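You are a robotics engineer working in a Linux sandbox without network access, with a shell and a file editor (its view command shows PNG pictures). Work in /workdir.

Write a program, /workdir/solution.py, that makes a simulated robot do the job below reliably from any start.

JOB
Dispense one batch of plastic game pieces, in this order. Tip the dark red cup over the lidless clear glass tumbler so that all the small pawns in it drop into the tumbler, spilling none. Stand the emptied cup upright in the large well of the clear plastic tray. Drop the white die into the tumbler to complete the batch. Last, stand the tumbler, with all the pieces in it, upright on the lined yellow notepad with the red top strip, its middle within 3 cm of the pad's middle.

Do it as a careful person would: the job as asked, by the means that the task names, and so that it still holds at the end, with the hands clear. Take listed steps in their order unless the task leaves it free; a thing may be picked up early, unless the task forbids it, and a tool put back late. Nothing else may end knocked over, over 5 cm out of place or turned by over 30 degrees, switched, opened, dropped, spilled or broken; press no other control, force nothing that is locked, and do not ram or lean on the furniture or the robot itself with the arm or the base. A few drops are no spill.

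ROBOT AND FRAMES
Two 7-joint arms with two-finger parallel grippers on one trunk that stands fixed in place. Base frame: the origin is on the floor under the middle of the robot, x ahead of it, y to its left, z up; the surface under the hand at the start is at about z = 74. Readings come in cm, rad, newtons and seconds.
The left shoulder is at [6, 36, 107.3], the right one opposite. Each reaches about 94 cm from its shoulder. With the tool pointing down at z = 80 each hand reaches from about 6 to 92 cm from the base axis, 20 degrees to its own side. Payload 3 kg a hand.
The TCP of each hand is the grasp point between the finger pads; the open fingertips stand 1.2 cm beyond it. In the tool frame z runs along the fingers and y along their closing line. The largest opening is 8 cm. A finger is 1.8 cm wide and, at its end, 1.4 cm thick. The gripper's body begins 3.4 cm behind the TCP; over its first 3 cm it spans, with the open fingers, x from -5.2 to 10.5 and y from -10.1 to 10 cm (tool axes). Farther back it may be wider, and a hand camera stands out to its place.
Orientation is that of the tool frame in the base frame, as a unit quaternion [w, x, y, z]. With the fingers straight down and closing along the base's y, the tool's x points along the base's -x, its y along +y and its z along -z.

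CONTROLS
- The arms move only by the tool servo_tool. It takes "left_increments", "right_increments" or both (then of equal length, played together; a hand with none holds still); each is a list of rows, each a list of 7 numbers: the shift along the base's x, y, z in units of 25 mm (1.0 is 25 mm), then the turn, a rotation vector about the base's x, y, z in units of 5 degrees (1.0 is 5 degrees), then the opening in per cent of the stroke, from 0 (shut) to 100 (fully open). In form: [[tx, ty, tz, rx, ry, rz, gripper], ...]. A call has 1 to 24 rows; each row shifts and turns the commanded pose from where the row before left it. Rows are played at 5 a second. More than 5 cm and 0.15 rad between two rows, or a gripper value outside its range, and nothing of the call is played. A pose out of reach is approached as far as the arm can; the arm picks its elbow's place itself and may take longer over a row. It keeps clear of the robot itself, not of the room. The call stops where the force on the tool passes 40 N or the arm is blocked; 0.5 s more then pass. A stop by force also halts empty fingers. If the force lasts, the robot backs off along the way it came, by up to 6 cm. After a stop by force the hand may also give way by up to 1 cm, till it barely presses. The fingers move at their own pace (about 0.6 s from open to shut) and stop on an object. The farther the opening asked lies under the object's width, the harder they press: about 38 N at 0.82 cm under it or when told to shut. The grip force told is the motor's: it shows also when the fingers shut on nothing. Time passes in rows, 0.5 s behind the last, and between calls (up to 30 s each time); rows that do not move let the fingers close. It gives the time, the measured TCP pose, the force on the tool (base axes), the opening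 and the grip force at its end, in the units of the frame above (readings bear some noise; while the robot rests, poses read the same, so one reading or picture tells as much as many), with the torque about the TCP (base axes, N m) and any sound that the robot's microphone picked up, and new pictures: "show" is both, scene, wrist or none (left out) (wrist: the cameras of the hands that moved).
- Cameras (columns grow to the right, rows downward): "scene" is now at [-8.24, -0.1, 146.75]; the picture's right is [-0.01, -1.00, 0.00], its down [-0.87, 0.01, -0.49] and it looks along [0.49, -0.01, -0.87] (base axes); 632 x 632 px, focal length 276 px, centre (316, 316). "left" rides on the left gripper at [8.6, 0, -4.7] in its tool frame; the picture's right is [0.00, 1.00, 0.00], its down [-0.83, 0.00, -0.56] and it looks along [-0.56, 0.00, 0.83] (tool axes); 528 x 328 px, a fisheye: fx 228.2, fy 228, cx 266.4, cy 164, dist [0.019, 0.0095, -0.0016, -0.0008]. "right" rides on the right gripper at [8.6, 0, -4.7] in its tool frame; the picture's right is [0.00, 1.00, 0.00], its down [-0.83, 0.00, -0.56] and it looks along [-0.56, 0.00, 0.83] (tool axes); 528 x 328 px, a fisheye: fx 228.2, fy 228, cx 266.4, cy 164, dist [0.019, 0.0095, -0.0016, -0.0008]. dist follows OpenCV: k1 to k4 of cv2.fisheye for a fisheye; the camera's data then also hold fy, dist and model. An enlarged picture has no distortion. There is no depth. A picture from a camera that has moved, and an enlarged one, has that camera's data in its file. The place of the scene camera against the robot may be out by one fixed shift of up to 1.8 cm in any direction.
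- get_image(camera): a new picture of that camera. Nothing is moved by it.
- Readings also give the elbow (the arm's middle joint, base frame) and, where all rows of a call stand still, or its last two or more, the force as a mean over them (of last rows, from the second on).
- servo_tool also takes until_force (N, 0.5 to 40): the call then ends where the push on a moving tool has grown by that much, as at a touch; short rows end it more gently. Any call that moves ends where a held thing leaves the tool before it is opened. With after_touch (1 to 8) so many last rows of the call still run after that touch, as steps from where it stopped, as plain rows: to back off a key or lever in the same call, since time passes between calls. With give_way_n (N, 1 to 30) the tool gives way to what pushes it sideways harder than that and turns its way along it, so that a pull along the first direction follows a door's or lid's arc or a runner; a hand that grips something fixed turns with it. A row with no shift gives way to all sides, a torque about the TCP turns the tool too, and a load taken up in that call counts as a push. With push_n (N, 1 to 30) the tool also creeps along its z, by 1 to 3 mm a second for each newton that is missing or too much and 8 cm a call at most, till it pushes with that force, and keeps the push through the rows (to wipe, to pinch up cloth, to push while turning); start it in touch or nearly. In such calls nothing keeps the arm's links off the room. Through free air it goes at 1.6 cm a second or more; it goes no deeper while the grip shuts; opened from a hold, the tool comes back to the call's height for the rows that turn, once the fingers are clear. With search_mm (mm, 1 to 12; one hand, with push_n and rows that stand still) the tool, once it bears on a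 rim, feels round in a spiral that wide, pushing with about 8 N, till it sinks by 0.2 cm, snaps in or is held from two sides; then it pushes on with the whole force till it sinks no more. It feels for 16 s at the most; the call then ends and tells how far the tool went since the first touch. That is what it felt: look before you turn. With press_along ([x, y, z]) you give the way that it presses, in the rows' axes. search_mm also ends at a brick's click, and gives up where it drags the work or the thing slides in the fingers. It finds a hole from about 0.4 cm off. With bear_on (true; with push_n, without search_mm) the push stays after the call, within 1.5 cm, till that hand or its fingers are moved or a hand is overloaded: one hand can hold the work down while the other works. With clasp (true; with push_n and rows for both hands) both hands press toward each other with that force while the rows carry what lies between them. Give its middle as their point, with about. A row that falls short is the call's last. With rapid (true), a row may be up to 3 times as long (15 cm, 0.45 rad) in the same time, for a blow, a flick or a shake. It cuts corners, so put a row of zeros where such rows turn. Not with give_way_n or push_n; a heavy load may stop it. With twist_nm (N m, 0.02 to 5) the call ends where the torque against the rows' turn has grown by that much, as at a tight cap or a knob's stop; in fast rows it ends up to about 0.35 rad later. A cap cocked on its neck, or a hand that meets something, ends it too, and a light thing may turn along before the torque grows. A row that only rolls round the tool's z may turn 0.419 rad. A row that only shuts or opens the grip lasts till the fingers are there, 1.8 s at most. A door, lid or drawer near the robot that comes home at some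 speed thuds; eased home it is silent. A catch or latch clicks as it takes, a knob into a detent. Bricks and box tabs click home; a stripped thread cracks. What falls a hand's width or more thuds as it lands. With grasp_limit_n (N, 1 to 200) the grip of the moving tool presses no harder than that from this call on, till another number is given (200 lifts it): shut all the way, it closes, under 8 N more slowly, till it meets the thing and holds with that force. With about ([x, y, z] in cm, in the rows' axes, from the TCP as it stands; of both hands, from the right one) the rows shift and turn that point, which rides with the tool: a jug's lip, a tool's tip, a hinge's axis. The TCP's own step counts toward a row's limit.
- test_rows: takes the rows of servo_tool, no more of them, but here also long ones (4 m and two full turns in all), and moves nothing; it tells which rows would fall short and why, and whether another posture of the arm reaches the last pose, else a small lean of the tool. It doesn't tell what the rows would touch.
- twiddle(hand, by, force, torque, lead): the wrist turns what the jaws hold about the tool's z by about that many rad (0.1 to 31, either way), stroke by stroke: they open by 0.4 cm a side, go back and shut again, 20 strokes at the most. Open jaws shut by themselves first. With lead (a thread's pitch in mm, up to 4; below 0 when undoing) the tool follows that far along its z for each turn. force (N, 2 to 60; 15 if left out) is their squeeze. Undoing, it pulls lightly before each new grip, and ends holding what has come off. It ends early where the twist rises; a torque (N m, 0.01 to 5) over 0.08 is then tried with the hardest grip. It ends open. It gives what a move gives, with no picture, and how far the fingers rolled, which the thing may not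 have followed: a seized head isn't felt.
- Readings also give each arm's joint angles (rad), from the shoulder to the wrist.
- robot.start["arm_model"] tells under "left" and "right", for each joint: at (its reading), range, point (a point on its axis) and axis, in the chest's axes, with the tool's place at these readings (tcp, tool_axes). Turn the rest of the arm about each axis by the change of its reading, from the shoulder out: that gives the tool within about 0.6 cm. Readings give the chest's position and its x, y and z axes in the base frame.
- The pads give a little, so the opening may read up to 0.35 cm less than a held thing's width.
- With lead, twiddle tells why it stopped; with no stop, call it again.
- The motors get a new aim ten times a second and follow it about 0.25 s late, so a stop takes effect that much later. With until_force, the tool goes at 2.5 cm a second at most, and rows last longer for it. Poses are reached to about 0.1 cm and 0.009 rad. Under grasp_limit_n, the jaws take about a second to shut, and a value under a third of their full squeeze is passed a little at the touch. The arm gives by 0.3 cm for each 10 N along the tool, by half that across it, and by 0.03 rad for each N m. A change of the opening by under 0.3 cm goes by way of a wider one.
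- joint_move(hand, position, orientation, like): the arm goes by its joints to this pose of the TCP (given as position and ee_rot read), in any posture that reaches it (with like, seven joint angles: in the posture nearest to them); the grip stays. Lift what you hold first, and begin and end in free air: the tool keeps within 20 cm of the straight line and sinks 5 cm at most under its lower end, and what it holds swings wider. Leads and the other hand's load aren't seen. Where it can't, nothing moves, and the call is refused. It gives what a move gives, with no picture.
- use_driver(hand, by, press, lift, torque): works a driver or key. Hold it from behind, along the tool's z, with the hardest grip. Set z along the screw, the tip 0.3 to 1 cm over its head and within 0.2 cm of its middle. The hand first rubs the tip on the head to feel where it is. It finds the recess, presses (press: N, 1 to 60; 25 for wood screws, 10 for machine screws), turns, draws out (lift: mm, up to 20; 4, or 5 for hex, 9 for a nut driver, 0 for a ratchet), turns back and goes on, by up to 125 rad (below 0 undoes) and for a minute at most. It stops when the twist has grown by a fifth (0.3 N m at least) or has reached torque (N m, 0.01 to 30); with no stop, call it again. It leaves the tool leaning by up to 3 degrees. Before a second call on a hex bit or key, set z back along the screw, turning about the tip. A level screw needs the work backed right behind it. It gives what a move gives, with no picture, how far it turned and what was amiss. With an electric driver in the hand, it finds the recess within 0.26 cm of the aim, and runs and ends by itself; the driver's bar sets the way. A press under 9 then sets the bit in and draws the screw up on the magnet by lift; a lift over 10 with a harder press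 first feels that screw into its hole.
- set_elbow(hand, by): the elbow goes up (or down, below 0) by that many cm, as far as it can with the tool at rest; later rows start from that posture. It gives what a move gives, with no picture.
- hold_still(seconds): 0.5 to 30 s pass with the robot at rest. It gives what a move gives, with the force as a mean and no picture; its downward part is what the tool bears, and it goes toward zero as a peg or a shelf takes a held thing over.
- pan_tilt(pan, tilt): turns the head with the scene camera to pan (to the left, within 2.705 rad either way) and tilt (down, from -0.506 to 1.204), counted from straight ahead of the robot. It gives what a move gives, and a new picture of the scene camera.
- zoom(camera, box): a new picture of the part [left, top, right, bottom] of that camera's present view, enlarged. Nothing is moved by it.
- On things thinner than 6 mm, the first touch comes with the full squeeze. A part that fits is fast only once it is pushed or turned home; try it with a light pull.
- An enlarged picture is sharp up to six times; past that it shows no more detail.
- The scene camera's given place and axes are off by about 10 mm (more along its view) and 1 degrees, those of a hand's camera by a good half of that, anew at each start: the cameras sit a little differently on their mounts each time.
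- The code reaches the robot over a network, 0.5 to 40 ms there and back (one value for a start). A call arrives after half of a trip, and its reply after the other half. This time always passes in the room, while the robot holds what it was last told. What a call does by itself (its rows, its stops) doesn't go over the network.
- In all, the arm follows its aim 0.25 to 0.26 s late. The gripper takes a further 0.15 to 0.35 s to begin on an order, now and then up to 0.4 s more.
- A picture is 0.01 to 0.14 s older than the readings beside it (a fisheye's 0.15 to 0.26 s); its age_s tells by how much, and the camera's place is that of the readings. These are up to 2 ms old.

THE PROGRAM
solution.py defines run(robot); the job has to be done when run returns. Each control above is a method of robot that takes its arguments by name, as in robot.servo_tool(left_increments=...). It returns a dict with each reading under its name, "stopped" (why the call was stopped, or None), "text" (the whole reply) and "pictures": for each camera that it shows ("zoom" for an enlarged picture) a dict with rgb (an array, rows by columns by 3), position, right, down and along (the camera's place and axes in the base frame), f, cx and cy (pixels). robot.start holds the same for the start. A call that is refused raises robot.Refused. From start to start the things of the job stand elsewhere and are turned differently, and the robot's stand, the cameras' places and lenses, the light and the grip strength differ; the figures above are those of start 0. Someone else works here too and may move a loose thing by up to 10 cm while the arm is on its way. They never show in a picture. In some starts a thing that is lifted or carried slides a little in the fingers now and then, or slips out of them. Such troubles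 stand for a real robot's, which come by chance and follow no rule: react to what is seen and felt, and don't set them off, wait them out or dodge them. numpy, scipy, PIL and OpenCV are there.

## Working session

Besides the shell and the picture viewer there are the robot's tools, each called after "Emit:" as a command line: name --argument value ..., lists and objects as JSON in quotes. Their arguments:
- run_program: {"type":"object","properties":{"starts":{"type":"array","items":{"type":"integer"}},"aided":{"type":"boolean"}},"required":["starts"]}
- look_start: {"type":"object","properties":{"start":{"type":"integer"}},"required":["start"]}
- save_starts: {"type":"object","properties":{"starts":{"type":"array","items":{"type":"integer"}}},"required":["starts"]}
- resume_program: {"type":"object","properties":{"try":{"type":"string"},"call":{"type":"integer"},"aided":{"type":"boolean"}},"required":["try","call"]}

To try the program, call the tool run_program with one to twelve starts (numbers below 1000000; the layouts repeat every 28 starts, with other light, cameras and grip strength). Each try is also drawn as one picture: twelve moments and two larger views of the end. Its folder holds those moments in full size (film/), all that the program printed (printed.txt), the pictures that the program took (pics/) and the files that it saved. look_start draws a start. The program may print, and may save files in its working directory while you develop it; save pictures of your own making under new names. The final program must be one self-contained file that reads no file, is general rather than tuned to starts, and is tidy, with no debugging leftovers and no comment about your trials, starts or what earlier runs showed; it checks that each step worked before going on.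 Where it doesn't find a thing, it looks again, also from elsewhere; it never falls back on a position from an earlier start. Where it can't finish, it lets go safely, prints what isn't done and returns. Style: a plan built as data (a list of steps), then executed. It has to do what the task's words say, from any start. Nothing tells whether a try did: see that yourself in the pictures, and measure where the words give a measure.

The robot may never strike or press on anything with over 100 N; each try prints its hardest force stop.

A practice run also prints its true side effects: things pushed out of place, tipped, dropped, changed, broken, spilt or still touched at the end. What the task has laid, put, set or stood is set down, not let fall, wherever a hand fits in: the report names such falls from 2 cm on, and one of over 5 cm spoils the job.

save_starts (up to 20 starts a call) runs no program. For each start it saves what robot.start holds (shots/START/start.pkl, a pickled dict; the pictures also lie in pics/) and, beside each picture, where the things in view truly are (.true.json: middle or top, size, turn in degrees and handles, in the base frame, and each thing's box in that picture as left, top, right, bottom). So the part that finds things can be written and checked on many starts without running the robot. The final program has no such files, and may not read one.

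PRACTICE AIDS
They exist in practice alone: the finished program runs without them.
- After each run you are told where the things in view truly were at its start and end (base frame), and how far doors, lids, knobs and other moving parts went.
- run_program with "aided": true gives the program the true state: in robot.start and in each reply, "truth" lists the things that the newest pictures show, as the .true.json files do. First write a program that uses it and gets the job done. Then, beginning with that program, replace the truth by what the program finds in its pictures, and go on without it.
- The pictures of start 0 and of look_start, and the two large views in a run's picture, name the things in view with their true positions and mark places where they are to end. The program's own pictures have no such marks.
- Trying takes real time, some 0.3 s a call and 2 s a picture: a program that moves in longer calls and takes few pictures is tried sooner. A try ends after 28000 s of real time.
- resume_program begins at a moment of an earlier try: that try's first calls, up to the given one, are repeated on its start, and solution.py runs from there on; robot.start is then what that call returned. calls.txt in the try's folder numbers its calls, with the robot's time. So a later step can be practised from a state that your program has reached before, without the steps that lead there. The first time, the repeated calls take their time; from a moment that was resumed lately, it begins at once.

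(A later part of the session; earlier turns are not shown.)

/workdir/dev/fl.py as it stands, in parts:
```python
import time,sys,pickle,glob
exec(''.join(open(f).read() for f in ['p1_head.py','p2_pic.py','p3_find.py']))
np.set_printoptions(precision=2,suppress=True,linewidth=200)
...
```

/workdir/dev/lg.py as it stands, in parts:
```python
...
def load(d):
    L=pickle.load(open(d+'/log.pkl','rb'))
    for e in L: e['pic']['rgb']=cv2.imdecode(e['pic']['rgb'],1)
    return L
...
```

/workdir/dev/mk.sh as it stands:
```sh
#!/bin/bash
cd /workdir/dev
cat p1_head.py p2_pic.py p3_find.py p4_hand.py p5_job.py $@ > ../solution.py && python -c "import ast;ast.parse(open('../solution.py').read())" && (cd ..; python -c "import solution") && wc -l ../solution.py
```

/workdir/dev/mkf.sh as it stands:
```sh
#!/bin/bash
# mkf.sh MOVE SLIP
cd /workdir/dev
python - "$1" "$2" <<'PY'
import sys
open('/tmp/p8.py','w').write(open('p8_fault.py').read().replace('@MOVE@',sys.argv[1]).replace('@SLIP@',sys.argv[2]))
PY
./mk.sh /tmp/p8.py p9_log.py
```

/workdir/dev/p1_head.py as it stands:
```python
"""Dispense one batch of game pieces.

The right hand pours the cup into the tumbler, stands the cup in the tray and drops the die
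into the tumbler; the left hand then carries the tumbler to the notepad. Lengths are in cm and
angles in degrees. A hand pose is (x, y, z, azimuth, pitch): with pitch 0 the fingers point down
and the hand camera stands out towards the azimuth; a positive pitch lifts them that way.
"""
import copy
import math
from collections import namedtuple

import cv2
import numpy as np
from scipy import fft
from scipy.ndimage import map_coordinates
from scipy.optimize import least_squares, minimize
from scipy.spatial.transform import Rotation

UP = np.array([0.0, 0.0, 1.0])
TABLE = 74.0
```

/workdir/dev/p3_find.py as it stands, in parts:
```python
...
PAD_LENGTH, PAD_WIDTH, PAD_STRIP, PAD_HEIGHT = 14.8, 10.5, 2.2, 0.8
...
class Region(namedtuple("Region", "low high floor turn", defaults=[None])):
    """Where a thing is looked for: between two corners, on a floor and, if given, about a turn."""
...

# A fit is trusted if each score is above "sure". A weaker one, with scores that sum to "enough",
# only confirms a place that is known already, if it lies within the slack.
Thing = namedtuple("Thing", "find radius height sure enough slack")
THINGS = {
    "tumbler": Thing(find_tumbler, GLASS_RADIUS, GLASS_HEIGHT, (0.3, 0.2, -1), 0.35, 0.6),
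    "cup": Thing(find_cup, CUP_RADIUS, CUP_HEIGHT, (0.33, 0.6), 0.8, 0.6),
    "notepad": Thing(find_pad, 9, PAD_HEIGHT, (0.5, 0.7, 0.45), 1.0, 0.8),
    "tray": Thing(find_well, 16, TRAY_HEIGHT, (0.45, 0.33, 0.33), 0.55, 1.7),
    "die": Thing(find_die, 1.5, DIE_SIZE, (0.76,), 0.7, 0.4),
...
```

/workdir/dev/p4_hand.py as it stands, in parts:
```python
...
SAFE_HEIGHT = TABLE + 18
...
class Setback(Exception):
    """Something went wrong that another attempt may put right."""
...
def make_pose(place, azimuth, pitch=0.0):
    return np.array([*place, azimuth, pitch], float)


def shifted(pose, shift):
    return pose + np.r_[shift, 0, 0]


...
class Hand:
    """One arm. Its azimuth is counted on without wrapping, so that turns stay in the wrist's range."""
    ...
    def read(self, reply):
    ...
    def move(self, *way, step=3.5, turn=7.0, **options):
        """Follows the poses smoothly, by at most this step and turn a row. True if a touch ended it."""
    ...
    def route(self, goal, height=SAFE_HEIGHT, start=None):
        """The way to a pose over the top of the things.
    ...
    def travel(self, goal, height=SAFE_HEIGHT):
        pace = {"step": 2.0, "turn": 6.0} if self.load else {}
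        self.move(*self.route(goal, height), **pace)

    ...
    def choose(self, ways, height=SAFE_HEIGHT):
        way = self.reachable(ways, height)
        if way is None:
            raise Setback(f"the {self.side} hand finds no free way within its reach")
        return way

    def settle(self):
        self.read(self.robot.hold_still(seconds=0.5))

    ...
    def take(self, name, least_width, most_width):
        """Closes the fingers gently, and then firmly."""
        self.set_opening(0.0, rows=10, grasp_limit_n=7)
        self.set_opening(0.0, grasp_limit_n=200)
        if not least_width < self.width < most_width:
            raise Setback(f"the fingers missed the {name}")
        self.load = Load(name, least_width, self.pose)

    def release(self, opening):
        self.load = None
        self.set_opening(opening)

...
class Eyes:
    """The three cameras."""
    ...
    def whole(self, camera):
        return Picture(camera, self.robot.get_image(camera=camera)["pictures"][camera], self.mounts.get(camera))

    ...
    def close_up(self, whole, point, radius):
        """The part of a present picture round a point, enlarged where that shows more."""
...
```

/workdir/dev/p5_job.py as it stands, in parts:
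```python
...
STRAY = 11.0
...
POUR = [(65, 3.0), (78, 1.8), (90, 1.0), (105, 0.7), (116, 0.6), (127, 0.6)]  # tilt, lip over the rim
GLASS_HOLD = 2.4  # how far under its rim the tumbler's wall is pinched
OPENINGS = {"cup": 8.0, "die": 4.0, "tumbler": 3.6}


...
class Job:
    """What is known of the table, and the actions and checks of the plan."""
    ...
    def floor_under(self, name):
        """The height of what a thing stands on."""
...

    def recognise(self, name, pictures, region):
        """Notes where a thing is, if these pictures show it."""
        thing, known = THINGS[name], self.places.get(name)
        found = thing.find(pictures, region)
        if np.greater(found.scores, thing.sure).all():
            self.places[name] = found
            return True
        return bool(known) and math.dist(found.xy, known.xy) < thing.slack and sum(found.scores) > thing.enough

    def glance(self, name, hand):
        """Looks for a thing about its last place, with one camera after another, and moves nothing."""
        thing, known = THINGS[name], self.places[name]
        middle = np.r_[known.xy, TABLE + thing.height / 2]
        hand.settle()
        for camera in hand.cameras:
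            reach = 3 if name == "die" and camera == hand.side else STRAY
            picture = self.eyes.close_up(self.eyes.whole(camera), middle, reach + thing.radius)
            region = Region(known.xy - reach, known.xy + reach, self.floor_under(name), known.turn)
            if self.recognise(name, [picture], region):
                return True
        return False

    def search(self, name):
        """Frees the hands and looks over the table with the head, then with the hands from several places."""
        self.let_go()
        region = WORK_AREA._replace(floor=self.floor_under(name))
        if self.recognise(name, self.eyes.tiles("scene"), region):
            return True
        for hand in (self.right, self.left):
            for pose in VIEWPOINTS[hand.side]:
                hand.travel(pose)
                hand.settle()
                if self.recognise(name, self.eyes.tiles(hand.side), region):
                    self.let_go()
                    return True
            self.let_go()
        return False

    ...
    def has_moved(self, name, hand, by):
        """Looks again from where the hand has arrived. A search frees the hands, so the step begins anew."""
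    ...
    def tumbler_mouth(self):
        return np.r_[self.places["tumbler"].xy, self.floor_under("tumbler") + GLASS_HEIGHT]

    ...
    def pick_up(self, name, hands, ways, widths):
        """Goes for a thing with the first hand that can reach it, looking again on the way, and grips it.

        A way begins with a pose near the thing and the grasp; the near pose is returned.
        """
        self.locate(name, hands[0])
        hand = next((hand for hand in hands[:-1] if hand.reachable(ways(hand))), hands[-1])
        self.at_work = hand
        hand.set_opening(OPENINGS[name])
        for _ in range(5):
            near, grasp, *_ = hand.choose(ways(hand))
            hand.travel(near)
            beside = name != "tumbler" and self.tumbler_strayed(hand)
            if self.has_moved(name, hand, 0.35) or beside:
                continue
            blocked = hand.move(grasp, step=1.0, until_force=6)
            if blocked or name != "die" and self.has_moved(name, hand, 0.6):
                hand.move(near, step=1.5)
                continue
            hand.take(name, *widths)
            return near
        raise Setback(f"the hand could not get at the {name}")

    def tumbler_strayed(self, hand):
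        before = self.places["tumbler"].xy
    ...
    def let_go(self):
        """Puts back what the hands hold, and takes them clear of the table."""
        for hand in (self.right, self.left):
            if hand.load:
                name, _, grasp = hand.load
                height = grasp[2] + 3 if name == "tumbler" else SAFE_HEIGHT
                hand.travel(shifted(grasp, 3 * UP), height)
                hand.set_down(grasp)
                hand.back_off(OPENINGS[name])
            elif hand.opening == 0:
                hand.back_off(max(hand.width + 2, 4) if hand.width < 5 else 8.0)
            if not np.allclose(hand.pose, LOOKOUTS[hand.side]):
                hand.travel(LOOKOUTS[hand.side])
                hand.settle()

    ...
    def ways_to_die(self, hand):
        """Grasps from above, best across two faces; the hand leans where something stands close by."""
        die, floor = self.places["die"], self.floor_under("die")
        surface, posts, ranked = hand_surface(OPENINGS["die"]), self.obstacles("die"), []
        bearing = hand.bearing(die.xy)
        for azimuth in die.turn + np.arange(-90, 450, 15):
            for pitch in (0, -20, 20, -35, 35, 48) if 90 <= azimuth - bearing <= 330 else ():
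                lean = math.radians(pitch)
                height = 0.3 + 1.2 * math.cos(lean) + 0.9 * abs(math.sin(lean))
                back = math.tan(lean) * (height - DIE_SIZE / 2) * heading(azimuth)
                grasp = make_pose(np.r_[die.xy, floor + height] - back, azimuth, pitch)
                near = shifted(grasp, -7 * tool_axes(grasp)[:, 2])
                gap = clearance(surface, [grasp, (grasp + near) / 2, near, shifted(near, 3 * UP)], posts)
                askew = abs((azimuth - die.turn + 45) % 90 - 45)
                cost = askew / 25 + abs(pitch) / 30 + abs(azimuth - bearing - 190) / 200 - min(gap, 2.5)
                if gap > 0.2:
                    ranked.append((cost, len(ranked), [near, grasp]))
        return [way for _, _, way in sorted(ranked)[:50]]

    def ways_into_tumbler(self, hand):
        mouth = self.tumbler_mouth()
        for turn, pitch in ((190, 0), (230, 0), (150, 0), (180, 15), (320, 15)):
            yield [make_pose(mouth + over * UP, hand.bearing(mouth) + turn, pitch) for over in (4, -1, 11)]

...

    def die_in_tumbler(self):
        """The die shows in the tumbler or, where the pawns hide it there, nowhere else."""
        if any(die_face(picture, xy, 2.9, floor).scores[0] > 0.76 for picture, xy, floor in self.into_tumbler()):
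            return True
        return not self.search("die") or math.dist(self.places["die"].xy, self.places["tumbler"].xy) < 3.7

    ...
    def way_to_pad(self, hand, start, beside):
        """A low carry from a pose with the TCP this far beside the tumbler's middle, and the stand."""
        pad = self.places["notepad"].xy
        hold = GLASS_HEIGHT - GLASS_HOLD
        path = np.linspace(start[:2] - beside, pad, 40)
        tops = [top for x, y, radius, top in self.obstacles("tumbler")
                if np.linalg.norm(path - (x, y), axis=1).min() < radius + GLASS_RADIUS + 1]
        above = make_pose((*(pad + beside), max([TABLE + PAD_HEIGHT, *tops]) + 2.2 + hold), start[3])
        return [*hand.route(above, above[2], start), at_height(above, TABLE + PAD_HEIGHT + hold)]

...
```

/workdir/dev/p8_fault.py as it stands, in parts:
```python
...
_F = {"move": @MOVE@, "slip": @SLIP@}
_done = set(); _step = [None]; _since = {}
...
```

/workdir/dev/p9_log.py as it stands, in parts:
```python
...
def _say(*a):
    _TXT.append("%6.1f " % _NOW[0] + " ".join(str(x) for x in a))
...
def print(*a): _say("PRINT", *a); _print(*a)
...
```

```bash
cd /workdir/dev; python - <<'EOF'
s=open('p5_job.py').read()
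s=s.replace("""GLASS_HOLD = 2.4  # how far under its rim the tumbler's wall is pinched
""","""GLASS_HOLD = 2.4  # how far under its rim the tumbler's wall is pinched
GLASS_LIFT = 3.6  # room for the tumbler to slide down to the fingertips without touching anything
""")
s=s.replace("max([TABLE + PAD_HEIGHT, *tops]) + 2.2 + hold","max([TABLE + PAD_HEIGHT, *tops]) + GLASS_LIFT + hold")
s=s.replace("""                height = grasp[2] + 3 if name == "tumbler" else SAFE_HEIGHT
                hand.travel(shifted(grasp, 3 * UP), height)
""","""                above = shifted(grasp, (PAD_HEIGHT + GLASS_LIFT) * UP)
                hand.travel(above, max(hand.pose[2], above[2]) if name == "tumbler" else SAFE_HEIGHT)
""")
open('p5_job.py','w').write(s)
EOF
grep -n "" ../runs/015_start14/calls.txt | awk -F'[: ]' '$3>255 && $3<280' | cut -c1-60; awk '$1>255 && $1<280' ../runs/015_start14/out.txt | cut -c1-200
cat > x2.py <<'EOF'


def run(robot):
    np.set_printoptions(precision=2, suppress=True, linewidth=200)
    out = open("out.txt", "w")
    def show(r):
        print(r["time_s"], r["right_position"], r["right_width"], r["right_force"], r["right_grip_force"], r["stopped"], [(t.get("centre"), t.get("turn")) for t in r.get("truth", []) if t["name"] == "die"], file=out)
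    show(robot.hold_still(seconds=0.5))
    r = robot.get_image(camera="right")
    print([t for t in r["truth"] if t["name"] == "die"], file=out)
    r = robot.servo_tool(right_increments=[[0] * 6 + [0]] * 10, grasp_limit_n=7, show="wrist")
    show(r); print(r["text"], file=out)
    show(robot.hold_still(seconds=0.5))
    out.close()
EOF
./mk.sh x2.py
```

```text
169:169 258.5 s hold_still
170:170 258.5 s get_image
171:171 258.5 s zoom
172:172 259.7 s hold_still
173:173 259.7 s get_image
174:174 259.7 s zoom
175:175 260.9 s test_rows
176:176 262.4 s servo_tool
177:177 262.6 s test_rows
178:178 266.5 s servo_tool
179:179 267.6 s hold_still
180:180 267.6 s get_image
181:181 267.6 s zoom
182:182 268.7 s hold_still
183:183 268.8 s get_image
184:184 268.8 s zoom
185:185 272.9 s servo_tool
186:186 274.9 s servo_tool
187:187 276.9 s servo_tool
188:188 278.8 s servo_tool
189:189 278.8 s test_rows
 258.5 find tumbler right 1 zoom [33.4   5.36] 0 [0.26 0.34 0.32] err 0.17
 259.7 find die right 1 zoom [ 30.31 -21.01] 40 [0.93] err 0.15
 262.4 set_opening 4.0 ->  [ 55. -44. 116. 265. -20.] 3.98
 266.5 travel ->  [ 30.31 -21.01  82.5  220.     0.  ] 3.98
 267.6 find tumbler right 1 zoom [33.43  5.9 ] 0 [0.08 0.33 0.08] err 0.42
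 268.7 find die right 1 zoom [ 30.29 -20.81] 40 [0.95] err 0.13
 274.9    STOP stopped in row 1 (right hand): the force on the tool passed its limit at 40 N (the readings are from ([30.41, -21.0, 75.23], 1.91, [0.0, -0.2, 0.0])
 274.9 set_opening 0.0 ->  [ 30.31 -21.01  75.5  220.     0.  ] 1.91
 276.9 set_opening 0.0 ->  [ 30.31 -21.01  75.5  220.     0.  ] 1.23
 276.9 take die 0.8 2.0 ->  [ 30.31 -21.01  75.5  220.     0.  ] 1.23
1141 ../solution.py
```

Emit:
resume_program --try "015_start14" --call 185 --aided true

```text
start 14: the program ran to its end; ended at 277 s after 4 calls; force stops 2, the hardest at 40 N; side effects: die is still touched; picture: runs/016_start14/film.png
truly, at the start (base frame, cm): dice cup middle [42.0, -17.0, 77.8], turned -90.0 degrees; tumbler middle [33.3, 5.5, 78.6], turned -73.0 degrees; green pawn middle [40.9, -16.7, 74.9], turned -18.0 degrees; yellow pawn middle [42.1, -16.0, 74.9], turned -95.0 degrees; large tray well top [74.0, -3.1, 74.3], turned -85.0 degrees; die middle [30.4, -20.6, 74.6], turned -138.0 degrees; notepad middle [48.7, 22.5, 74.4], turned -120.0 degrees; game box lid middle [69.9, -28.4, 77.7], turned to -0.0 degrees (shut 0.0, open 150.0); game box middle [70.5, -28.5, 75.8], turned -97.0 degrees
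truly, at the end (base frame, cm): dice cup middle [74.2, -3.0, 78.2], turned 133.0 degrees; tumbler middle [33.3, 5.5, 78.6], turned -73.0 degrees; green pawn middle [31.2, 4.2, 76.2], turned 51.0 degrees; yellow pawn middle [33.7, 4.1, 75.7], turned -2.0 degrees; red pawn middle [31.0, 5.3, 75.7], turned -26.0 degrees; large tray well top [74.0, -3.1, 74.3], turned -85.0 degrees; die middle [30.2, -21.1, 74.7], turned -140.0 degrees; notepad middle [48.7, 22.5, 74.4], turned -120.0 degrees; game box lid middle [69.9, -28.4, 77.7], turned to -0.0 degrees (shut 0.0, open 150.0); game box middle [70.5, -28.5, 75.8], turned -97.0 degrees; sponge middle [62.0, 45.0, 75.6]; clear game tray middle [69.0, -3.5, 75.3], turned -85.0 degrees
truly, parts that move: game box lid turns from 0 (shut) to 150 (open) degrees: -0 at the start, -0 to -0 on the way, -0 at the end; dial turns from 0 (shut) to 355 (open) degrees: 0 at the start, 0 to 0 on the way, 0 at the end
```

```bash
cd /workdir/runs/016_start14; cat out.txt | cut -c1-420 | head -30; grep -n "set_down\|take die" ../012*/out.txt | grep die | cut -c1-120 | head -3
```

```text
273.9 [30.44, -21.01, 75.22] 4.02 [-0.6, 0.6, 0.9] 0.1 None [([30.2, -20.9, 74.6], None)]
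[{'name': 'die', 'centre': [30.2, -20.9, 74.6], 'size': [1.3, 1.3, 1.3], 'yaw': -139.0, 'tilt': 0, 'foot_top_z': [74.0, 75.3]}]
276.4 [30.36, -20.96, 75.41] 1.27 [-0.2, 1.5, 2.1] 22.4 stopped in row 1 (right hand): the force on the tool passed its limit at 40 N (the readings are from after the stop); the commanded pose is now the measured one [([30.2, -21.1, 74.9], None)]
time_s: 276.4
left_position: [55.14, 42.0, 116.13]
left_ee_rot: [0.126, 0.665, 0.727, -0.116]
left_force: [-0.9, 0.3, -0.5]
left_mean force: [-0.16, 0.1, 0.12]
left_moment: [-0.06, -0.01, 0.0]
left_width: 8.0
left_grip_force: 0.0
left_joint angles: [0.112, -0.195, -0.33, 2.059, 0.288, 1.323, -1.772]
left_elbow: [7.8, 38.6, 139.69]
right_position: [30.36, -20.96, 75.41]
right_ee_rot: [0.0, -0.34, 0.94, 0.0]
right_force: [-0.2, 1.5, 2.1]
right_mean force: [-0.66, -0.11, 4.52]
right_moment: [-0.03, -0.03, 0.03]
right_width: 1.27
right_grip_force: 22.4
right_joint angles: [-1.337, -0.52, 2.299, 2.806, 1.648, 0.382, -1.314]
right_elbow: [7.08, -14.65, 131.83]
right joints allow a turn about the tool's z of: [3.316, -2.269]
chest position: [0.0, 0.01, 107.31]
chest axes: [[1.0, 0.0, 0.0], [0.0, 1.0, -0.0001], [0.0, 0.0001, 1.0]]
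head pan, tilt: [0.0, 0.948]
stops so far: 1, the hardest at 40 N
stopped in row 1 (right hand): the force on the tool passed its limit at 40 N (the readings are from after the stop); the commanded pose is now the measured one
277.0 [30.38, -21.0, 75.25] 1.28 [0.0, 0.4, 0.6] 8.5 stopped (right hand): the force on the tool passed its limit at 40 N (the readings are from after the stop); the commanded pose is now the measured one [([30.2, -21.1, 74.7], None)]
../012_start110/out.txt:57: 189.7 take die 0.8 2.0 ->  [ 43.08 -49.41  75.5  185.     0.  ] 1.22
../012_start111/out.txt:55: 185.3 take die 0.8 2.0 ->  [ 39.6   -1.15  75.74 255.   -20.  ] 1.18
../012_start112/out.txt:56: 188.9 take die 0.8 2.0 ->  [ 41.67 -48.14  75.5  175.     0.  ] 1.2
```

```bash
cd /workdir/dev; awk '$1>54 && $1<220' ../runs/015_start15/out.txt | grep -E "find (tumbler|cup)|travel|PRINT|heard" | cut -c1-130; python - <<'EOF'
s=open('p4_hand.py').read()
s=s.replace('''        """Closes the fingers gently, and then firmly."""
''','''        """Trims the pose, and closes the fingers gently and then firmly."""
        self.move(self.pose)
''')
open('p4_hand.py','w').write(s)
s=open('p5_job.py').read()
s=s.replace("height = 0.3 + 1.2 * math.cos(lean)","height = 0.4 + 1.2 * math.cos(lean)")
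open('p5_job.py','w').write(s)
EOF
```

```text
  54.3 travel ->  [ 55. -44. 116. 265. -20.] 8.01
  54.3 find tumbler scene 5 zoom [35.92 -0.96] 0 [0.54 0.48 0.48] err 0.04
  54.3 find cup scene 5 zoom [ 41.94 -11.93] 0 [0.54 0.98] err 0.09
  68.2 find tumbler right 1 zoom [35.91 -0.8 ] 0 [0.35 0.13 0.29] err 0.20
  69.3 find cup right 1 zoom [ 42.03 -11.9 ] 0 [0.58 0.89] err 0.11
  77.8 travel ->  [ 45.25 -15.25  87.4  133.78  65.  ] 8.01
  78.8 find tumbler right 1 zoom [35.91 -0.93] 0 [0.42 0.44 0.49] err 0.07
  79.9 find cup right 1 fish [ 42.08 -11.97] 0 [0.46 0.88] err 0.09
  85.0 find cup right 1 fish [ 42.08 -11.97] 0 [0.44 0.79] err 0.09
  93.4 PRINT FAULT slip ('pour', 'cup') [ 42.38 -12.4   81.9 ]
 100.4 PRINT Setback while trying to pour the pawns into the tumbler: the cup slipped out of the fingers.
 107.9 travel ->  [ 55. -44. 116. 265. -20.] 3.99
 109.9 find tumbler right 1 zoom [36.   -0.91] 0 [0.33 0.12 0.21] err 0.14
 111.0 find cup right 1 zoom [ 41.15 -10.74] 0 [0.57 0.87] err 0.08
 120.1 travel ->  [ 44.48 -13.99  87.4  135.7   65.  ] 7.97
 121.1 find tumbler right 1 fish [35.91 -0.96] 0 [0.46 0.45 0.49] err 0.05
 122.2 find cup right 1 fish [ 41.2 -10.8] 0 [0.47 0.89] err 0.10
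 127.4 find cup right 1 fish [ 41.2  -10.78] 0 [0.45 0.79] err 0.11
 145.6 travel ->  [ 33.23   2.39  89.06 309.52   0.  ] 6.06
 148.0 find tumbler right 1 fish [32.76  6.09] 0 [0.15 0.34 0.39] err 0.04
 148.0 find tumbler scene 1 zoom [32.81  6.08] 0 [0.29 0.2  0.32] err 0.03
 148.0 find tumbler left 1 zoom [32.71  6.09] 0 [0.25 0.54 0.36] err 0.09
 157.9 travel 92.0 ->  [ 41.62 -11.19  82.9  135.7   65.  ] 6.06
 172.1 travel ->  [ 55. -44. 116. 265. -20.] 7.98
 173.1 find tumbler scene 5 zoom [32.81  6.13] 0 [0.51 0.48 0.48] err 0.03
 173.1 PRINT Setback while trying to pour the pawns into the tumbler: the tumbler was not seen where it had been.
 177.7 find tumbler right 1 zoom [32.82  6.23] 0 [0.32 0.43 0.43] err 0.13
 178.9 find cup right 1 zoom [ 41.14 -10.6 ] 0 [0.57 0.87] err 0.04
 187.4 travel ->  [ 44.48 -13.84  87.4  135.86  65.  ] 7.98
 188.4 find tumbler right 1 zoom [32.77  6.17] 0 [0.47 0.45 0.45] err 0.08
 189.6 find cup right 1 fish [ 41.17 -10.64] 0 [0.46 0.88] err 0.08
 194.7 find cup right 1 fish [ 41.18 -10.61] 0 [0.43 0.8 ] err 0.08
 213.1 travel ->  [ 29.51   9.23  88.97 317.59   0.  ] 6.09
 215.6 find tumbler right 1 fish [32.67  6.13] 0 [0.4  0.49 0.46] err 0.14
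```

```bash
cd /workdir/dev; awk '$2>131 && $2<147' ../runs/015_start15/calls.txt | cut -c1-50; cat > x2.py <<'EOF'


def run(robot):
    np.set_printoptions(precision=2, suppress=True, linewidth=200)
    out = open("out.txt", "w")
    robot.start = robot.hold_still(seconds=0.5)
    h = Hand(robot, "right"); h.opening = 0
    way = np.array([h.pose, *h.route(make_pose((33.23, 2.39, 89.06), 309.52, 0))])
    poses = np.vstack([np.linspace(a, b, 4)[1:] for a, b in zip(way, way[1:])])
    for pose in [h.pose, *poses]:
        h.move(pose, step=2, turn=6)
        t = {t["name"]: t for cam in ("left", "scene") for t in robot.get_image(camera=cam)["truth"]}
        print(h.pose, [(n, t[n].get("centre"), t[n].get("tilt")) for n in ("tumbler", "dice cup") if n in t], file=out)
    out.close()
EOF
./mk.sh x2.py
```

```text
83 131.8 s servo_tool
84 133.3 s servo_tool
85 134.8 s servo_tool
86 135.8 s hold_still
87 135.8 s get_image
88 136.2 s test_rows
89 140.9 s servo_tool
90 145.6 s servo_tool
91 146.6 s hold_still
92 146.6 s get_image
1142 ../solution.py
```

Emit:
resume_program --try "015_start15" --call 88 --aided true

```text
start 15: the program ran to its end; ended at 164 s after 58 calls; force stops 0; side effects: dice cup tipped; dice cup is still touched; picture: runs/017_start15/film.png
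truly, at the start (base frame, cm): dice cup middle [42.0, -12.0, 77.8], turned -90.0 degrees; tumbler middle [35.9, -1.0, 78.6], turned -168.0 degrees; green pawn middle [40.9, -11.7, 74.9], turned -18.0 degrees; yellow pawn middle [42.1, -11.0, 74.9], turned -95.0 degrees; red pawn middle [43.1, -11.8, 74.9], turned 1.0 degrees; large tray well top [74.0, 1.9, 74.3], turned -85.0 degrees; die middle [51.9, -42.4, 74.6], turned -153.0 degrees; notepad middle [42.1, 25.6, 74.4], turned -151.0 degrees; jar lid middle [86.0, 23.0, 84.4], turned -90.0 degrees; game box lid middle [69.9, -23.4, 77.7], turned to -0.0 degrees (shut 0.0, open 150.0)
truly, at the end (base frame, cm): dice cup middle [32.1, 3.8, 87.2], turned 61.0 degrees; tumbler middle [32.8, 6.1, 78.6], turned -169.0 degrees; green pawn middle [31.2, 5.6, 84.7], turned 141.0 degrees; yellow pawn middle [30.3, 5.2, 85.2], turned 125.0 degrees; red pawn middle [29.6, 5.0, 85.9], turned 151.0 degrees; large tray well top [74.0, 1.9, 74.3], turned -85.0 degrees; die middle [51.9, -42.4, 74.6], turned -153.0 degrees; notepad middle [42.1, 25.6, 74.4], turned -151.0 degrees; clear game tray middle [69.0, 1.5, 75.3], turned -85.0 degrees; sponge middle [62.0, 50.0, 75.6]
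truly, parts that move: game box lid turns from 0 (shut) to 150 (open) degrees: -0 at the start, -0 to -0 on the way, -0 at the end; dial turns from 0 (shut) to 355 (open) degrees: 0 at the start, 0 to 0 on the way, 0 at the end
```

```bash
cat /workdir/runs/017_start15/out.txt | cut -c1-170
```

```text
[ 41.58 -11.22  81.78 135.47  64.68] [('tumbler', [32.8, 6.1, 78.6], 0), ('dice cup', [41.1, -10.8, 79.7], 1)]
[ 41.58 -11.22  85.19 135.47  64.68] [('tumbler', [32.8, 6.1, 78.6], 0), ('dice cup', [41.2, -10.6, 82.6], 2)]
[ 41.58 -11.22  88.59 135.47  64.68] [('tumbler', [32.8, 6.1, 78.6], 0), ('dice cup', [40.9, -10.7, 86.2], 1)]
[ 41.58 -11.22  92.   135.47  64.68] [('tumbler', [32.8, 6.1, 78.6], 0), ('dice cup', [41.1, -10.6, 89.6], 1)]
[ 40.88 -10.09  92.   149.97  57.24] [('tumbler', [32.8, 6.1, 78.6], 0), ('dice cup', [40.3, -9.8, 89.5], 8)]
[ 40.19  -8.95  92.   164.47  49.79] [('tumbler', [32.8, 6.1, 78.6], 0), ('dice cup', [40.1, -8.9, 89.6], 16)]
[ 39.49  -7.82  92.   178.98  42.34] [('tumbler', [32.8, 6.1, 78.6], 0), ('dice cup', [39.6, -7.8, 89.4], 23)]
[ 38.8   -6.68  92.   193.48  34.89] [('tumbler', [32.8, 6.1, 78.6], 0), ('dice cup', [39.2, -6.6, 89.5], 30)]
[ 38.1   -5.55  92.   207.99  27.45] [('tumbler', [32.8, 6.1, 78.6], 0), ('dice cup', [38.8, -5.1, 89.5], 38)]
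[ 37.41  -4.42  92.   222.49  20.  ] [('tumbler', [32.8, 6.1, 78.6], 0), ('dice cup', [38.2, -3.7, 89.7], 45)]
[ 36.71  -3.28  92.   237.    16.67] [('tumbler', [32.8, 6.1, 78.6], 0), ('dice cup', [37.5, -2.2, 89.8], 49)]
[ 36.01  -2.15  92.   251.5   13.33] [('tumbler', [32.8, 6.1, 78.6], 0), ('dice cup', [36.4, -0.9, 89.9], 52)]
[ 35.32  -1.01  92.   266.01  10.  ] [('tumbler', [32.8, 6.1, 78.6], 0), ('dice cup', [35.4, 0.5, 89.8], 55)]
[ 34.62   0.12  92.   280.51   6.67] [('tumbler', [32.8, 6.1, 78.6], 0), ('dice cup', [34.3, 1.7, 90.0], 59)]
[ 33.93   1.26  92.   295.02   3.33] [('tumbler', [32.8, 6.1, 78.6], 0), ('dice cup', [33.2, 2.8, 90.0], 62)]
[ 33.23   2.39  92.   309.52   0.  ] [('tumbler', [32.8, 6.1, 78.6], 0), ('dice cup', [32.1, 3.7, 90.2], 65)]
[ 33.23   2.39  91.02 309.52   0.  ] [('tumbler', [32.8, 6.1, 78.6], 0), ('dice cup', [32.0, 3.9, 89.3], 65)]
[ 33.23   2.39  90.04 309.52   0.  ] [('tumbler', [32.8, 6.1, 78.6], 0), ('dice cup', [32.1, 3.8, 88.2], 66)]
[ 33.23   2.39  89.06 309.52   0.  ] [('tumbler', [32.8, 6.1, 78.6], 0), ('dice cup', [32.1, 3.8, 87.2], 65)]
```

```bash
cd /workdir/runs/015_start15; awk '$2>119 && $2<137' calls.txt | cut -c1-40 | tr '\n' ';'; ls pics | grep right.png | sed -n 9,22p | tr '\n' ' '; python - <<'EOF'
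import cv2, numpy as np, glob, json
fs=sorted(glob.glob('pics/*_right.png'))
sel=[]
for f in fs:
    j=json.load(open(f[:-4]+'.json'))
    n=int(f[5:8])
    if 80<=n<=104: sel.append(f); print(f, j.get('position'))
ims=[cv2.imread(f) for f in sel[-4:]]
cv2.imwrite('/tmp/m.png', np.vstack([np.hstack(ims[:2]),np.hstack(ims[2:])]))
print(sel[-4:])
EOF
```

```text
75 120.1 s servo_tool;76 121.1 s hold_still;77 121.1 s get_image;78 122.2 s hold_still;79 122.2 s get_image;80 126.4 s servo_tool;81 127.4 s hold_still;82 127.4 s get_image;83 131.8 s servo_tool;84 133.3 s servo_tool;85 134.8 s servo_tool;86 135.8 s hold_still;87 135.8 s get_image;88 136.2 s test_rows;060_right.png 064_right.png 070_right.png 081_right.png 084_right.png 092_right.png 094_right.png 098_right.png 104_right.png 110_right.png 112_right.png 135_right.png 138_right.png 146_right.png pics/081_right.png [54.11, -53.6, 117.51]
pics/084_right.png [54.11, -53.6, 117.51]
pics/092_right.png [45.0, -14.38, 97.19]
pics/094_right.png [45.0, -14.39, 97.19]
pics/098_right.png [42.2, -11.7, 89.76]
pics/104_right.png [42.04, -11.66, 91.59]
['pics/092_right.png', 'pics/094_right.png', 'pics/098_right.png', 'pics/104_right.png']
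```

View /tmp/m.png

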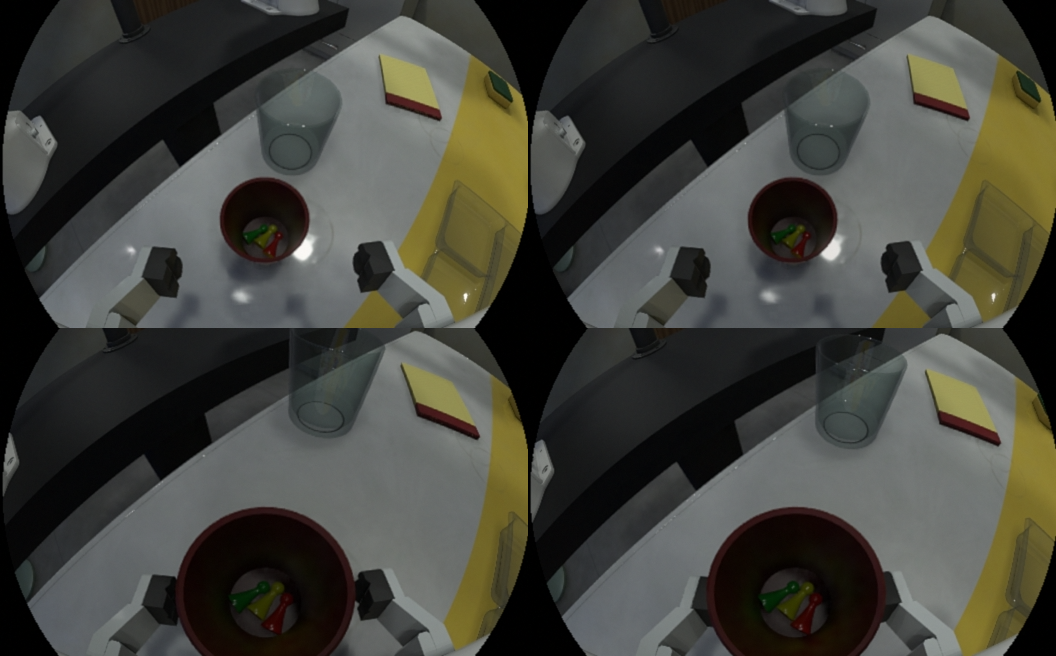

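```bash
cd /workdir/dev; python - <<'EOF'
s=open('p5_job.py').read()
a=s.index("    def recognise(self"); b=s.index("    def search(self")
s=s[:a]+'''    def recognise(self, name, pictures, region):
        """Notes where a thing is, if these pictures show it or bear out its last place."""
        return self.accept(name, THINGS[name].find(pictures, region))

    def accept(self, name, found, others=()):
        """A weak fit counts only where it agrees with the last place or with another camera's fit."""
        thing, known = THINGS[name], self.places.get(name)
        if np.greater(found.scores, thing.sure).all():
            self.places[name] = found
            return True
        if sum(found.scores) < thing.enough:
            return False
        if known and math.dist(found.xy, known.xy) < thing.slack:
            return True
        for other in others:
            if sum(other.scores) > thing.enough and math.dist(found.xy, other.xy) < 0.4:
                self.places[name] = other
                return True
        return False

    def glance(self, name, hand):
        """Looks for a thing about its last place, with one camera after another, and moves nothing."""
        thing, known, fits = THINGS[name], self.places[name], []
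        middle = np.r_[known.xy, TABLE + thing.height / 2]
        hand.settle()
        for camera in hand.cameras:
            reach = 3 if name == "die" and camera == hand.side else STRAY
            picture = self.eyes.close_up(self.eyes.whole(camera), middle, reach + thing.radius)
            region = Region(known.xy - reach, known.xy + reach, self.floor_under(name), known.turn)
            fits.append(thing.find([picture], region))
            if self.accept(name, fits[-1], fits[:-1]):
                return True
        return False

'''+s[b:]
a=s.index("        for _ in range(5):\n            height = self.tumbler_mouth()[2] + 4"); b=s.index("    def die_in_tumbler")
s=s[:a]+'''        for _ in range(5):
            height = self.tumbler_mouth()[2] + 4
            over, inside, clear = hand.choose(self.ways_into_tumbler(hand), height)
            hand.travel(over, height)
            if self.has_moved("tumbler", hand, 0.4):
                continue
            if hand.move(inside, step=1.0, until_force=6) or self.has_moved("tumbler", hand, 1.0):
                hand.move(over, step=1.5)
                continue
            hand.release(2.2)
            hand.move(clear, step=2.0)
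            return
        raise Setback("the die did not come to rest over the tumbler")

'''+s[b:]
open('p5_job.py','w').write(s)
s=open('p3_find.py').read()
s=s.replace('''# A fit is trusted if each score is above "sure". A weaker one, with scores that sum to "enough",
# only confirms a place that is known already, if it lies within the slack.''','''# A fit is trusted if each score is above "sure". A weaker one, with scores that sum to "enough",
# can confirm a place that is known already, if it lies within the slack.''')
open('p3_find.py','w').write(s)
EOF
cat >> p8_fault.py <<'EOF'
_ciw = Job.cup_in_well
def _ciw2(self):
    r = _ciw(self)
    if "redo" in _F["move"] and "redo" not in _done:
        _done.add("redo"); _say("PRINT FAULT redo cup", r); return False
    return r
Job.cup_in_well = _ciw2
_top = Job.tumbler_on_pad
def _top2(self):
    r = _top(self)
    if "redo" in _F["move"] and "redo2" not in _done:
        _done.add("redo2"); _say("PRINT FAULT redo tumbler", r); return False
    return r
Job.tumbler_on_pad = _top2
_dit = Job.die_in_tumbler
def _dit2(self):
    if "redo" in _F["move"]:
        _say("PRINT FAULT search die in tumbler", self.search("die"), self.places["die"], self.places["tumbler"].xy)
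    return _dit(self)
Job.die_in_tumbler = _dit2
EOF
./mkf.sh "['redo']" "{('stand_tumbler','tumbler'):2}"
```

```text
1256 ../solution.py
```

Emit:
run_program --starts '[3,6,15,24]' --aided true

```text
start 3: the program ran to its end; ended at 264 s after 182 calls; force stops 0; side effects: none; picture: runs/018_start3/film.png
truly, at the start (base frame, cm): dice cup middle [47.0, -17.0, 77.8], turned -90.0 degrees; tumbler middle [43.9, -2.0, 78.6], turned 166.0 degrees; green pawn middle [45.9, -16.7, 74.9], turned -18.0 degrees; yellow pawn middle [47.1, -16.0, 74.9], turned -95.0 degrees; red pawn middle [48.1, -16.8, 74.9], turned 1.0 degrees; large tray well top [79.0, -3.1, 74.3], turned -85.0 degrees; die middle [43.8, -39.7, 74.6], turned -133.0 degrees; notepad middle [50.4, 35.2, 74.4], turned 24.0 degrees; jar lid middle [91.0, 18.0, 84.4], turned -90.0 degrees
truly, at the end (base frame, cm): dice cup middle [79.2, -3.0, 78.2], turned 135.0 degrees; tumbler middle [50.5, 35.6, 79.4], turned 167.0 degrees; green pawn middle [52.7, 34.6, 77.3], turned 92.0 degrees; yellow pawn middle [52.0, 36.4, 76.5], turned -140.0 degrees; red pawn middle [49.4, 34.5, 76.5], turned 88.0 degrees; large tray well top [79.0, -3.1, 74.3], turned -85.0 degrees; die middle [51.3, 34.9, 76.6], turned -2.0 degrees; notepad middle [50.4, 35.2, 74.4], turned 24.0 degrees; sponge middle [67.0, 45.0, 75.6]
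truly, parts that move: game box lid turns from 0 (shut) to 150 (open) degrees: -0 at the start, -0 to -0 on the way, -0 at the end; dial turns from 0 (shut) to 355 (open) degrees: 0 at the start, 0 to 0 on the way, 0 at the end
The batch is dispensed.

start 6: the program ran to its end; ended at 268 s after 196 calls; force stops 0; side effects: none; picture: runs/018_start6/film.png
truly, at the start (base frame, cm): dice cup middle [47.0, -12.0, 77.8], turned -90.0 degrees; tumbler middle [40.1, -1.2, 78.6], turned -170.0 degrees; yellow pawn middle [47.1, -11.0, 74.9], turned -95.0 degrees; red pawn middle [48.1, -11.8, 74.9], turned 1.0 degrees; large tray well top [79.0, 1.9, 74.3], turned -85.0 degrees; die middle [56.2, -29.0, 74.6], turned -108.0 degrees; notepad middle [37.1, 37.5, 74.4], turned -174.0 degrees
truly, at the end (base frame, cm): dice cup middle [80.4, 2.6, 78.2], turned 132.0 degrees; tumbler middle [37.5, 38.0, 79.4], turned -169.0 degrees; green pawn middle [36.6, 37.4, 76.5], turned 147.0 degrees; yellow pawn middle [39.4, 36.5, 76.5], turned 143.0 degrees; red pawn middle [35.8, 36.3, 76.5], turned 43.0 degrees; large tray well top [79.0, 1.9, 74.3], turned -85.0 degrees; die middle [39.4, 38.3, 76.6], turned 60.0 degrees; notepad middle [37.1, 37.5, 74.4], turned -174.0 degrees; sponge middle [67.0, 50.0, 75.6]
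truly, parts that move: game box lid turns from 0 (shut) to 150 (open) degrees: -0 at the start, -0 to -0 on the way, -0 at the end; dial turns from 0 (shut) to 355 (open) degrees: 0 at the start, 0 to 0 on the way, 0 at the end
The batch is dispensed.

start 15: the program ran to its end; ended at 293 s after 214 calls; force stops 0; side effects: none; picture: runs/018_start15/film.png
truly, at the start (base frame, cm): dice cup middle [42.0, -12.0, 77.8], turned -90.0 degrees; tumbler middle [35.9, -1.0, 78.6], turned -168.0 degrees; green pawn middle [40.9, -11.7, 74.9], turned -18.0 degrees; yellow pawn middle [42.1, -11.0, 74.9], turned -95.0 degrees; red pawn middle [43.1, -11.8, 74.9], turned 1.0 degrees; large tray well top [74.0, 1.9, 74.3], turned -85.0 degrees; die middle [51.9, -42.4, 74.6], turned -153.0 degrees; notepad middle [42.1, 25.6, 74.4], turned -151.0 degrees; jar lid middle [86.0, 23.0, 84.4], turned -90.0 degrees; game box lid middle [69.9, -23.4, 77.7], turned to -0.0 degrees (shut 0.0, open 150.0)
truly, at the end (base frame, cm): dice cup middle [74.0, 2.0, 78.2], turned 95.0 degrees; tumbler middle [42.4, 26.2, 79.4], turned -161.0 degrees; green pawn middle [41.6, 23.8, 76.5], turned 72.0 degrees; yellow pawn middle [42.6, 24.2, 76.5], turned -135.0 degrees; red pawn middle [40.7, 25.8, 76.5], turned -36.0 degrees; large tray well top [74.0, 1.9, 74.3], turned -85.0 degrees; die middle [42.8, 25.8, 76.6], turned -152.0 degrees; notepad middle [42.1, 25.6, 74.4], turned -151.0 degrees; sponge middle [62.0, 50.0, 75.6]
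truly, parts that move: game box lid turns from 0 (shut) to 150 (open) degrees: -0 at the start, -0 to -0 on the way, -0 at the end; dial turns from 0 (shut) to 355 (open) degrees: 0 at the start, 0 to 0 on the way, 0 at the end
Setback while trying to stand the tumbler on the notepad: the tumbler slipped out of the fingers.
The batch is dispensed.

start 24: the program ran to its end; ended at 259 s after 180 calls; force stops 0; side effects: none; picture: runs/018_start24/film.png
truly, at the start (base frame, cm): dice cup middle [37.0, -12.0, 77.8], turned -90.0 degrees; tumbler middle [31.3, 2.9, 78.6], turned -32.0 degrees; green pawn middle [35.9, -11.7, 74.9], turned -18.0 degrees; yellow pawn middle [37.1, -11.0, 74.9], turned -95.0 degrees; red pawn middle [38.1, -11.8, 74.9], turned 1.0 degrees; large tray well top [69.0, 1.9, 74.3], turned -85.0 degrees; die middle [35.2, -20.5, 74.6], turned -70.0 degrees; notepad middle [28.5, 31.0, 74.4], turned 9.0 degrees; game box lid middle [64.9, -23.4, 77.7], turned to -0.0 degrees (shut 0.0, open 150.0); game box middle [65.5, -23.5, 75.8], turned -97.0 degrees; jar lid middle [81.0, 23.0, 84.4], turned -90.0 degrees
truly, at the end (base frame, cm): dice cup middle [69.4, 2.0, 78.2], turned 125.0 degrees; tumbler middle [28.1, 31.1, 79.4], turned -37.0 degrees; green pawn middle [29.3, 28.9, 76.5], turned 138.0 degrees; yellow pawn middle [29.9, 30.7, 76.5], turned -59.0 degrees; red pawn middle [26.2, 31.8, 77.3], turned 83.0 degrees; large tray well top [69.0, 1.9, 74.3], turned -85.0 degrees; die middle [27.3, 31.0, 76.6], turned 47.0 degrees; notepad middle [28.5, 31.0, 74.4], turned 9.0 degrees; sponge middle [57.0, 50.0, 75.6]; game box lid middle [64.9, -23.4, 77.7], turned to -0.0 degrees (shut 0.0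, open 150.0); jar lid middle [81.0, 23.0, 84.4], turned -90.0 degrees
truly, parts that move: game box lid turns from 0 (shut) to 150 (open) degrees: -0 at the start, -0 to -0 on the way, -0 at the end; dial turns from 0 (shut) to 355 (open) degrees: 0 at the start, 0 to 0 on the way, 0 at the end
The batch is dispensed.
```

```bash
cd /workdir/dev; python sm.py 018 | sed 's/PRINT //g' | cut -c1-400; cat >> p8_fault.py <<'EOF'
PLAN = [s._replace(check=getattr(Job, s.check.__name__)) for s in PLAN]
if "blind" in _F["move"]:
    _tl = Eyes.tiles; _n = [0]
    def _tiles(self, camera):
        r = _tl(self, camera)
        if camera == "scene":
            _n[0] += 1
            if _n[0] > 1:
                for p in r: p.rgb = np.full_like(p.rgb, 120)
        return r
    Eyes.tiles = _tiles
EOF
./mkf.sh "['redo']" "{}"
```

```text
018_start15 rim 1.5 2.1 down 79.73 82.76 face 0.93 miss tum/r nr 0 search 1 237.2 FAULT slip ('stand_tumbler', 'tumbler') [38.05  2.08 82.69] 241.6    STOP stopped in row 10 (left hand): the held thing left the tool; the commanded pose is now 241.6 Setback while trying to stand the tumbler on the notepad: the tumbler slipped out of the fingers.
018_start24 rim 1.5 1.9 down 80.26 84.32 face 0.93 miss nr 0 search 1 234.5 FAULT slip ('stand_tumbler', 'tumbler') [27.83  4.28 82.66]
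018_start3 rim 1.7 2.1 down 79.95 83.95 face 0.83 miss nr 0 search 1 239.5 FAULT slip ('stand_tumbler', 'tumbler') [45.58  1.36 82.59]
018_start6 rim 1.7 2.9 down 79.07 84.21 face 0.72 0.77 miss tum/r tum/l nr 0 search 1 244.6 FAULT slip ('stand_tumbler', 'tumbler') [41.89  2.14 82.65]
1267 ../solution.py
```

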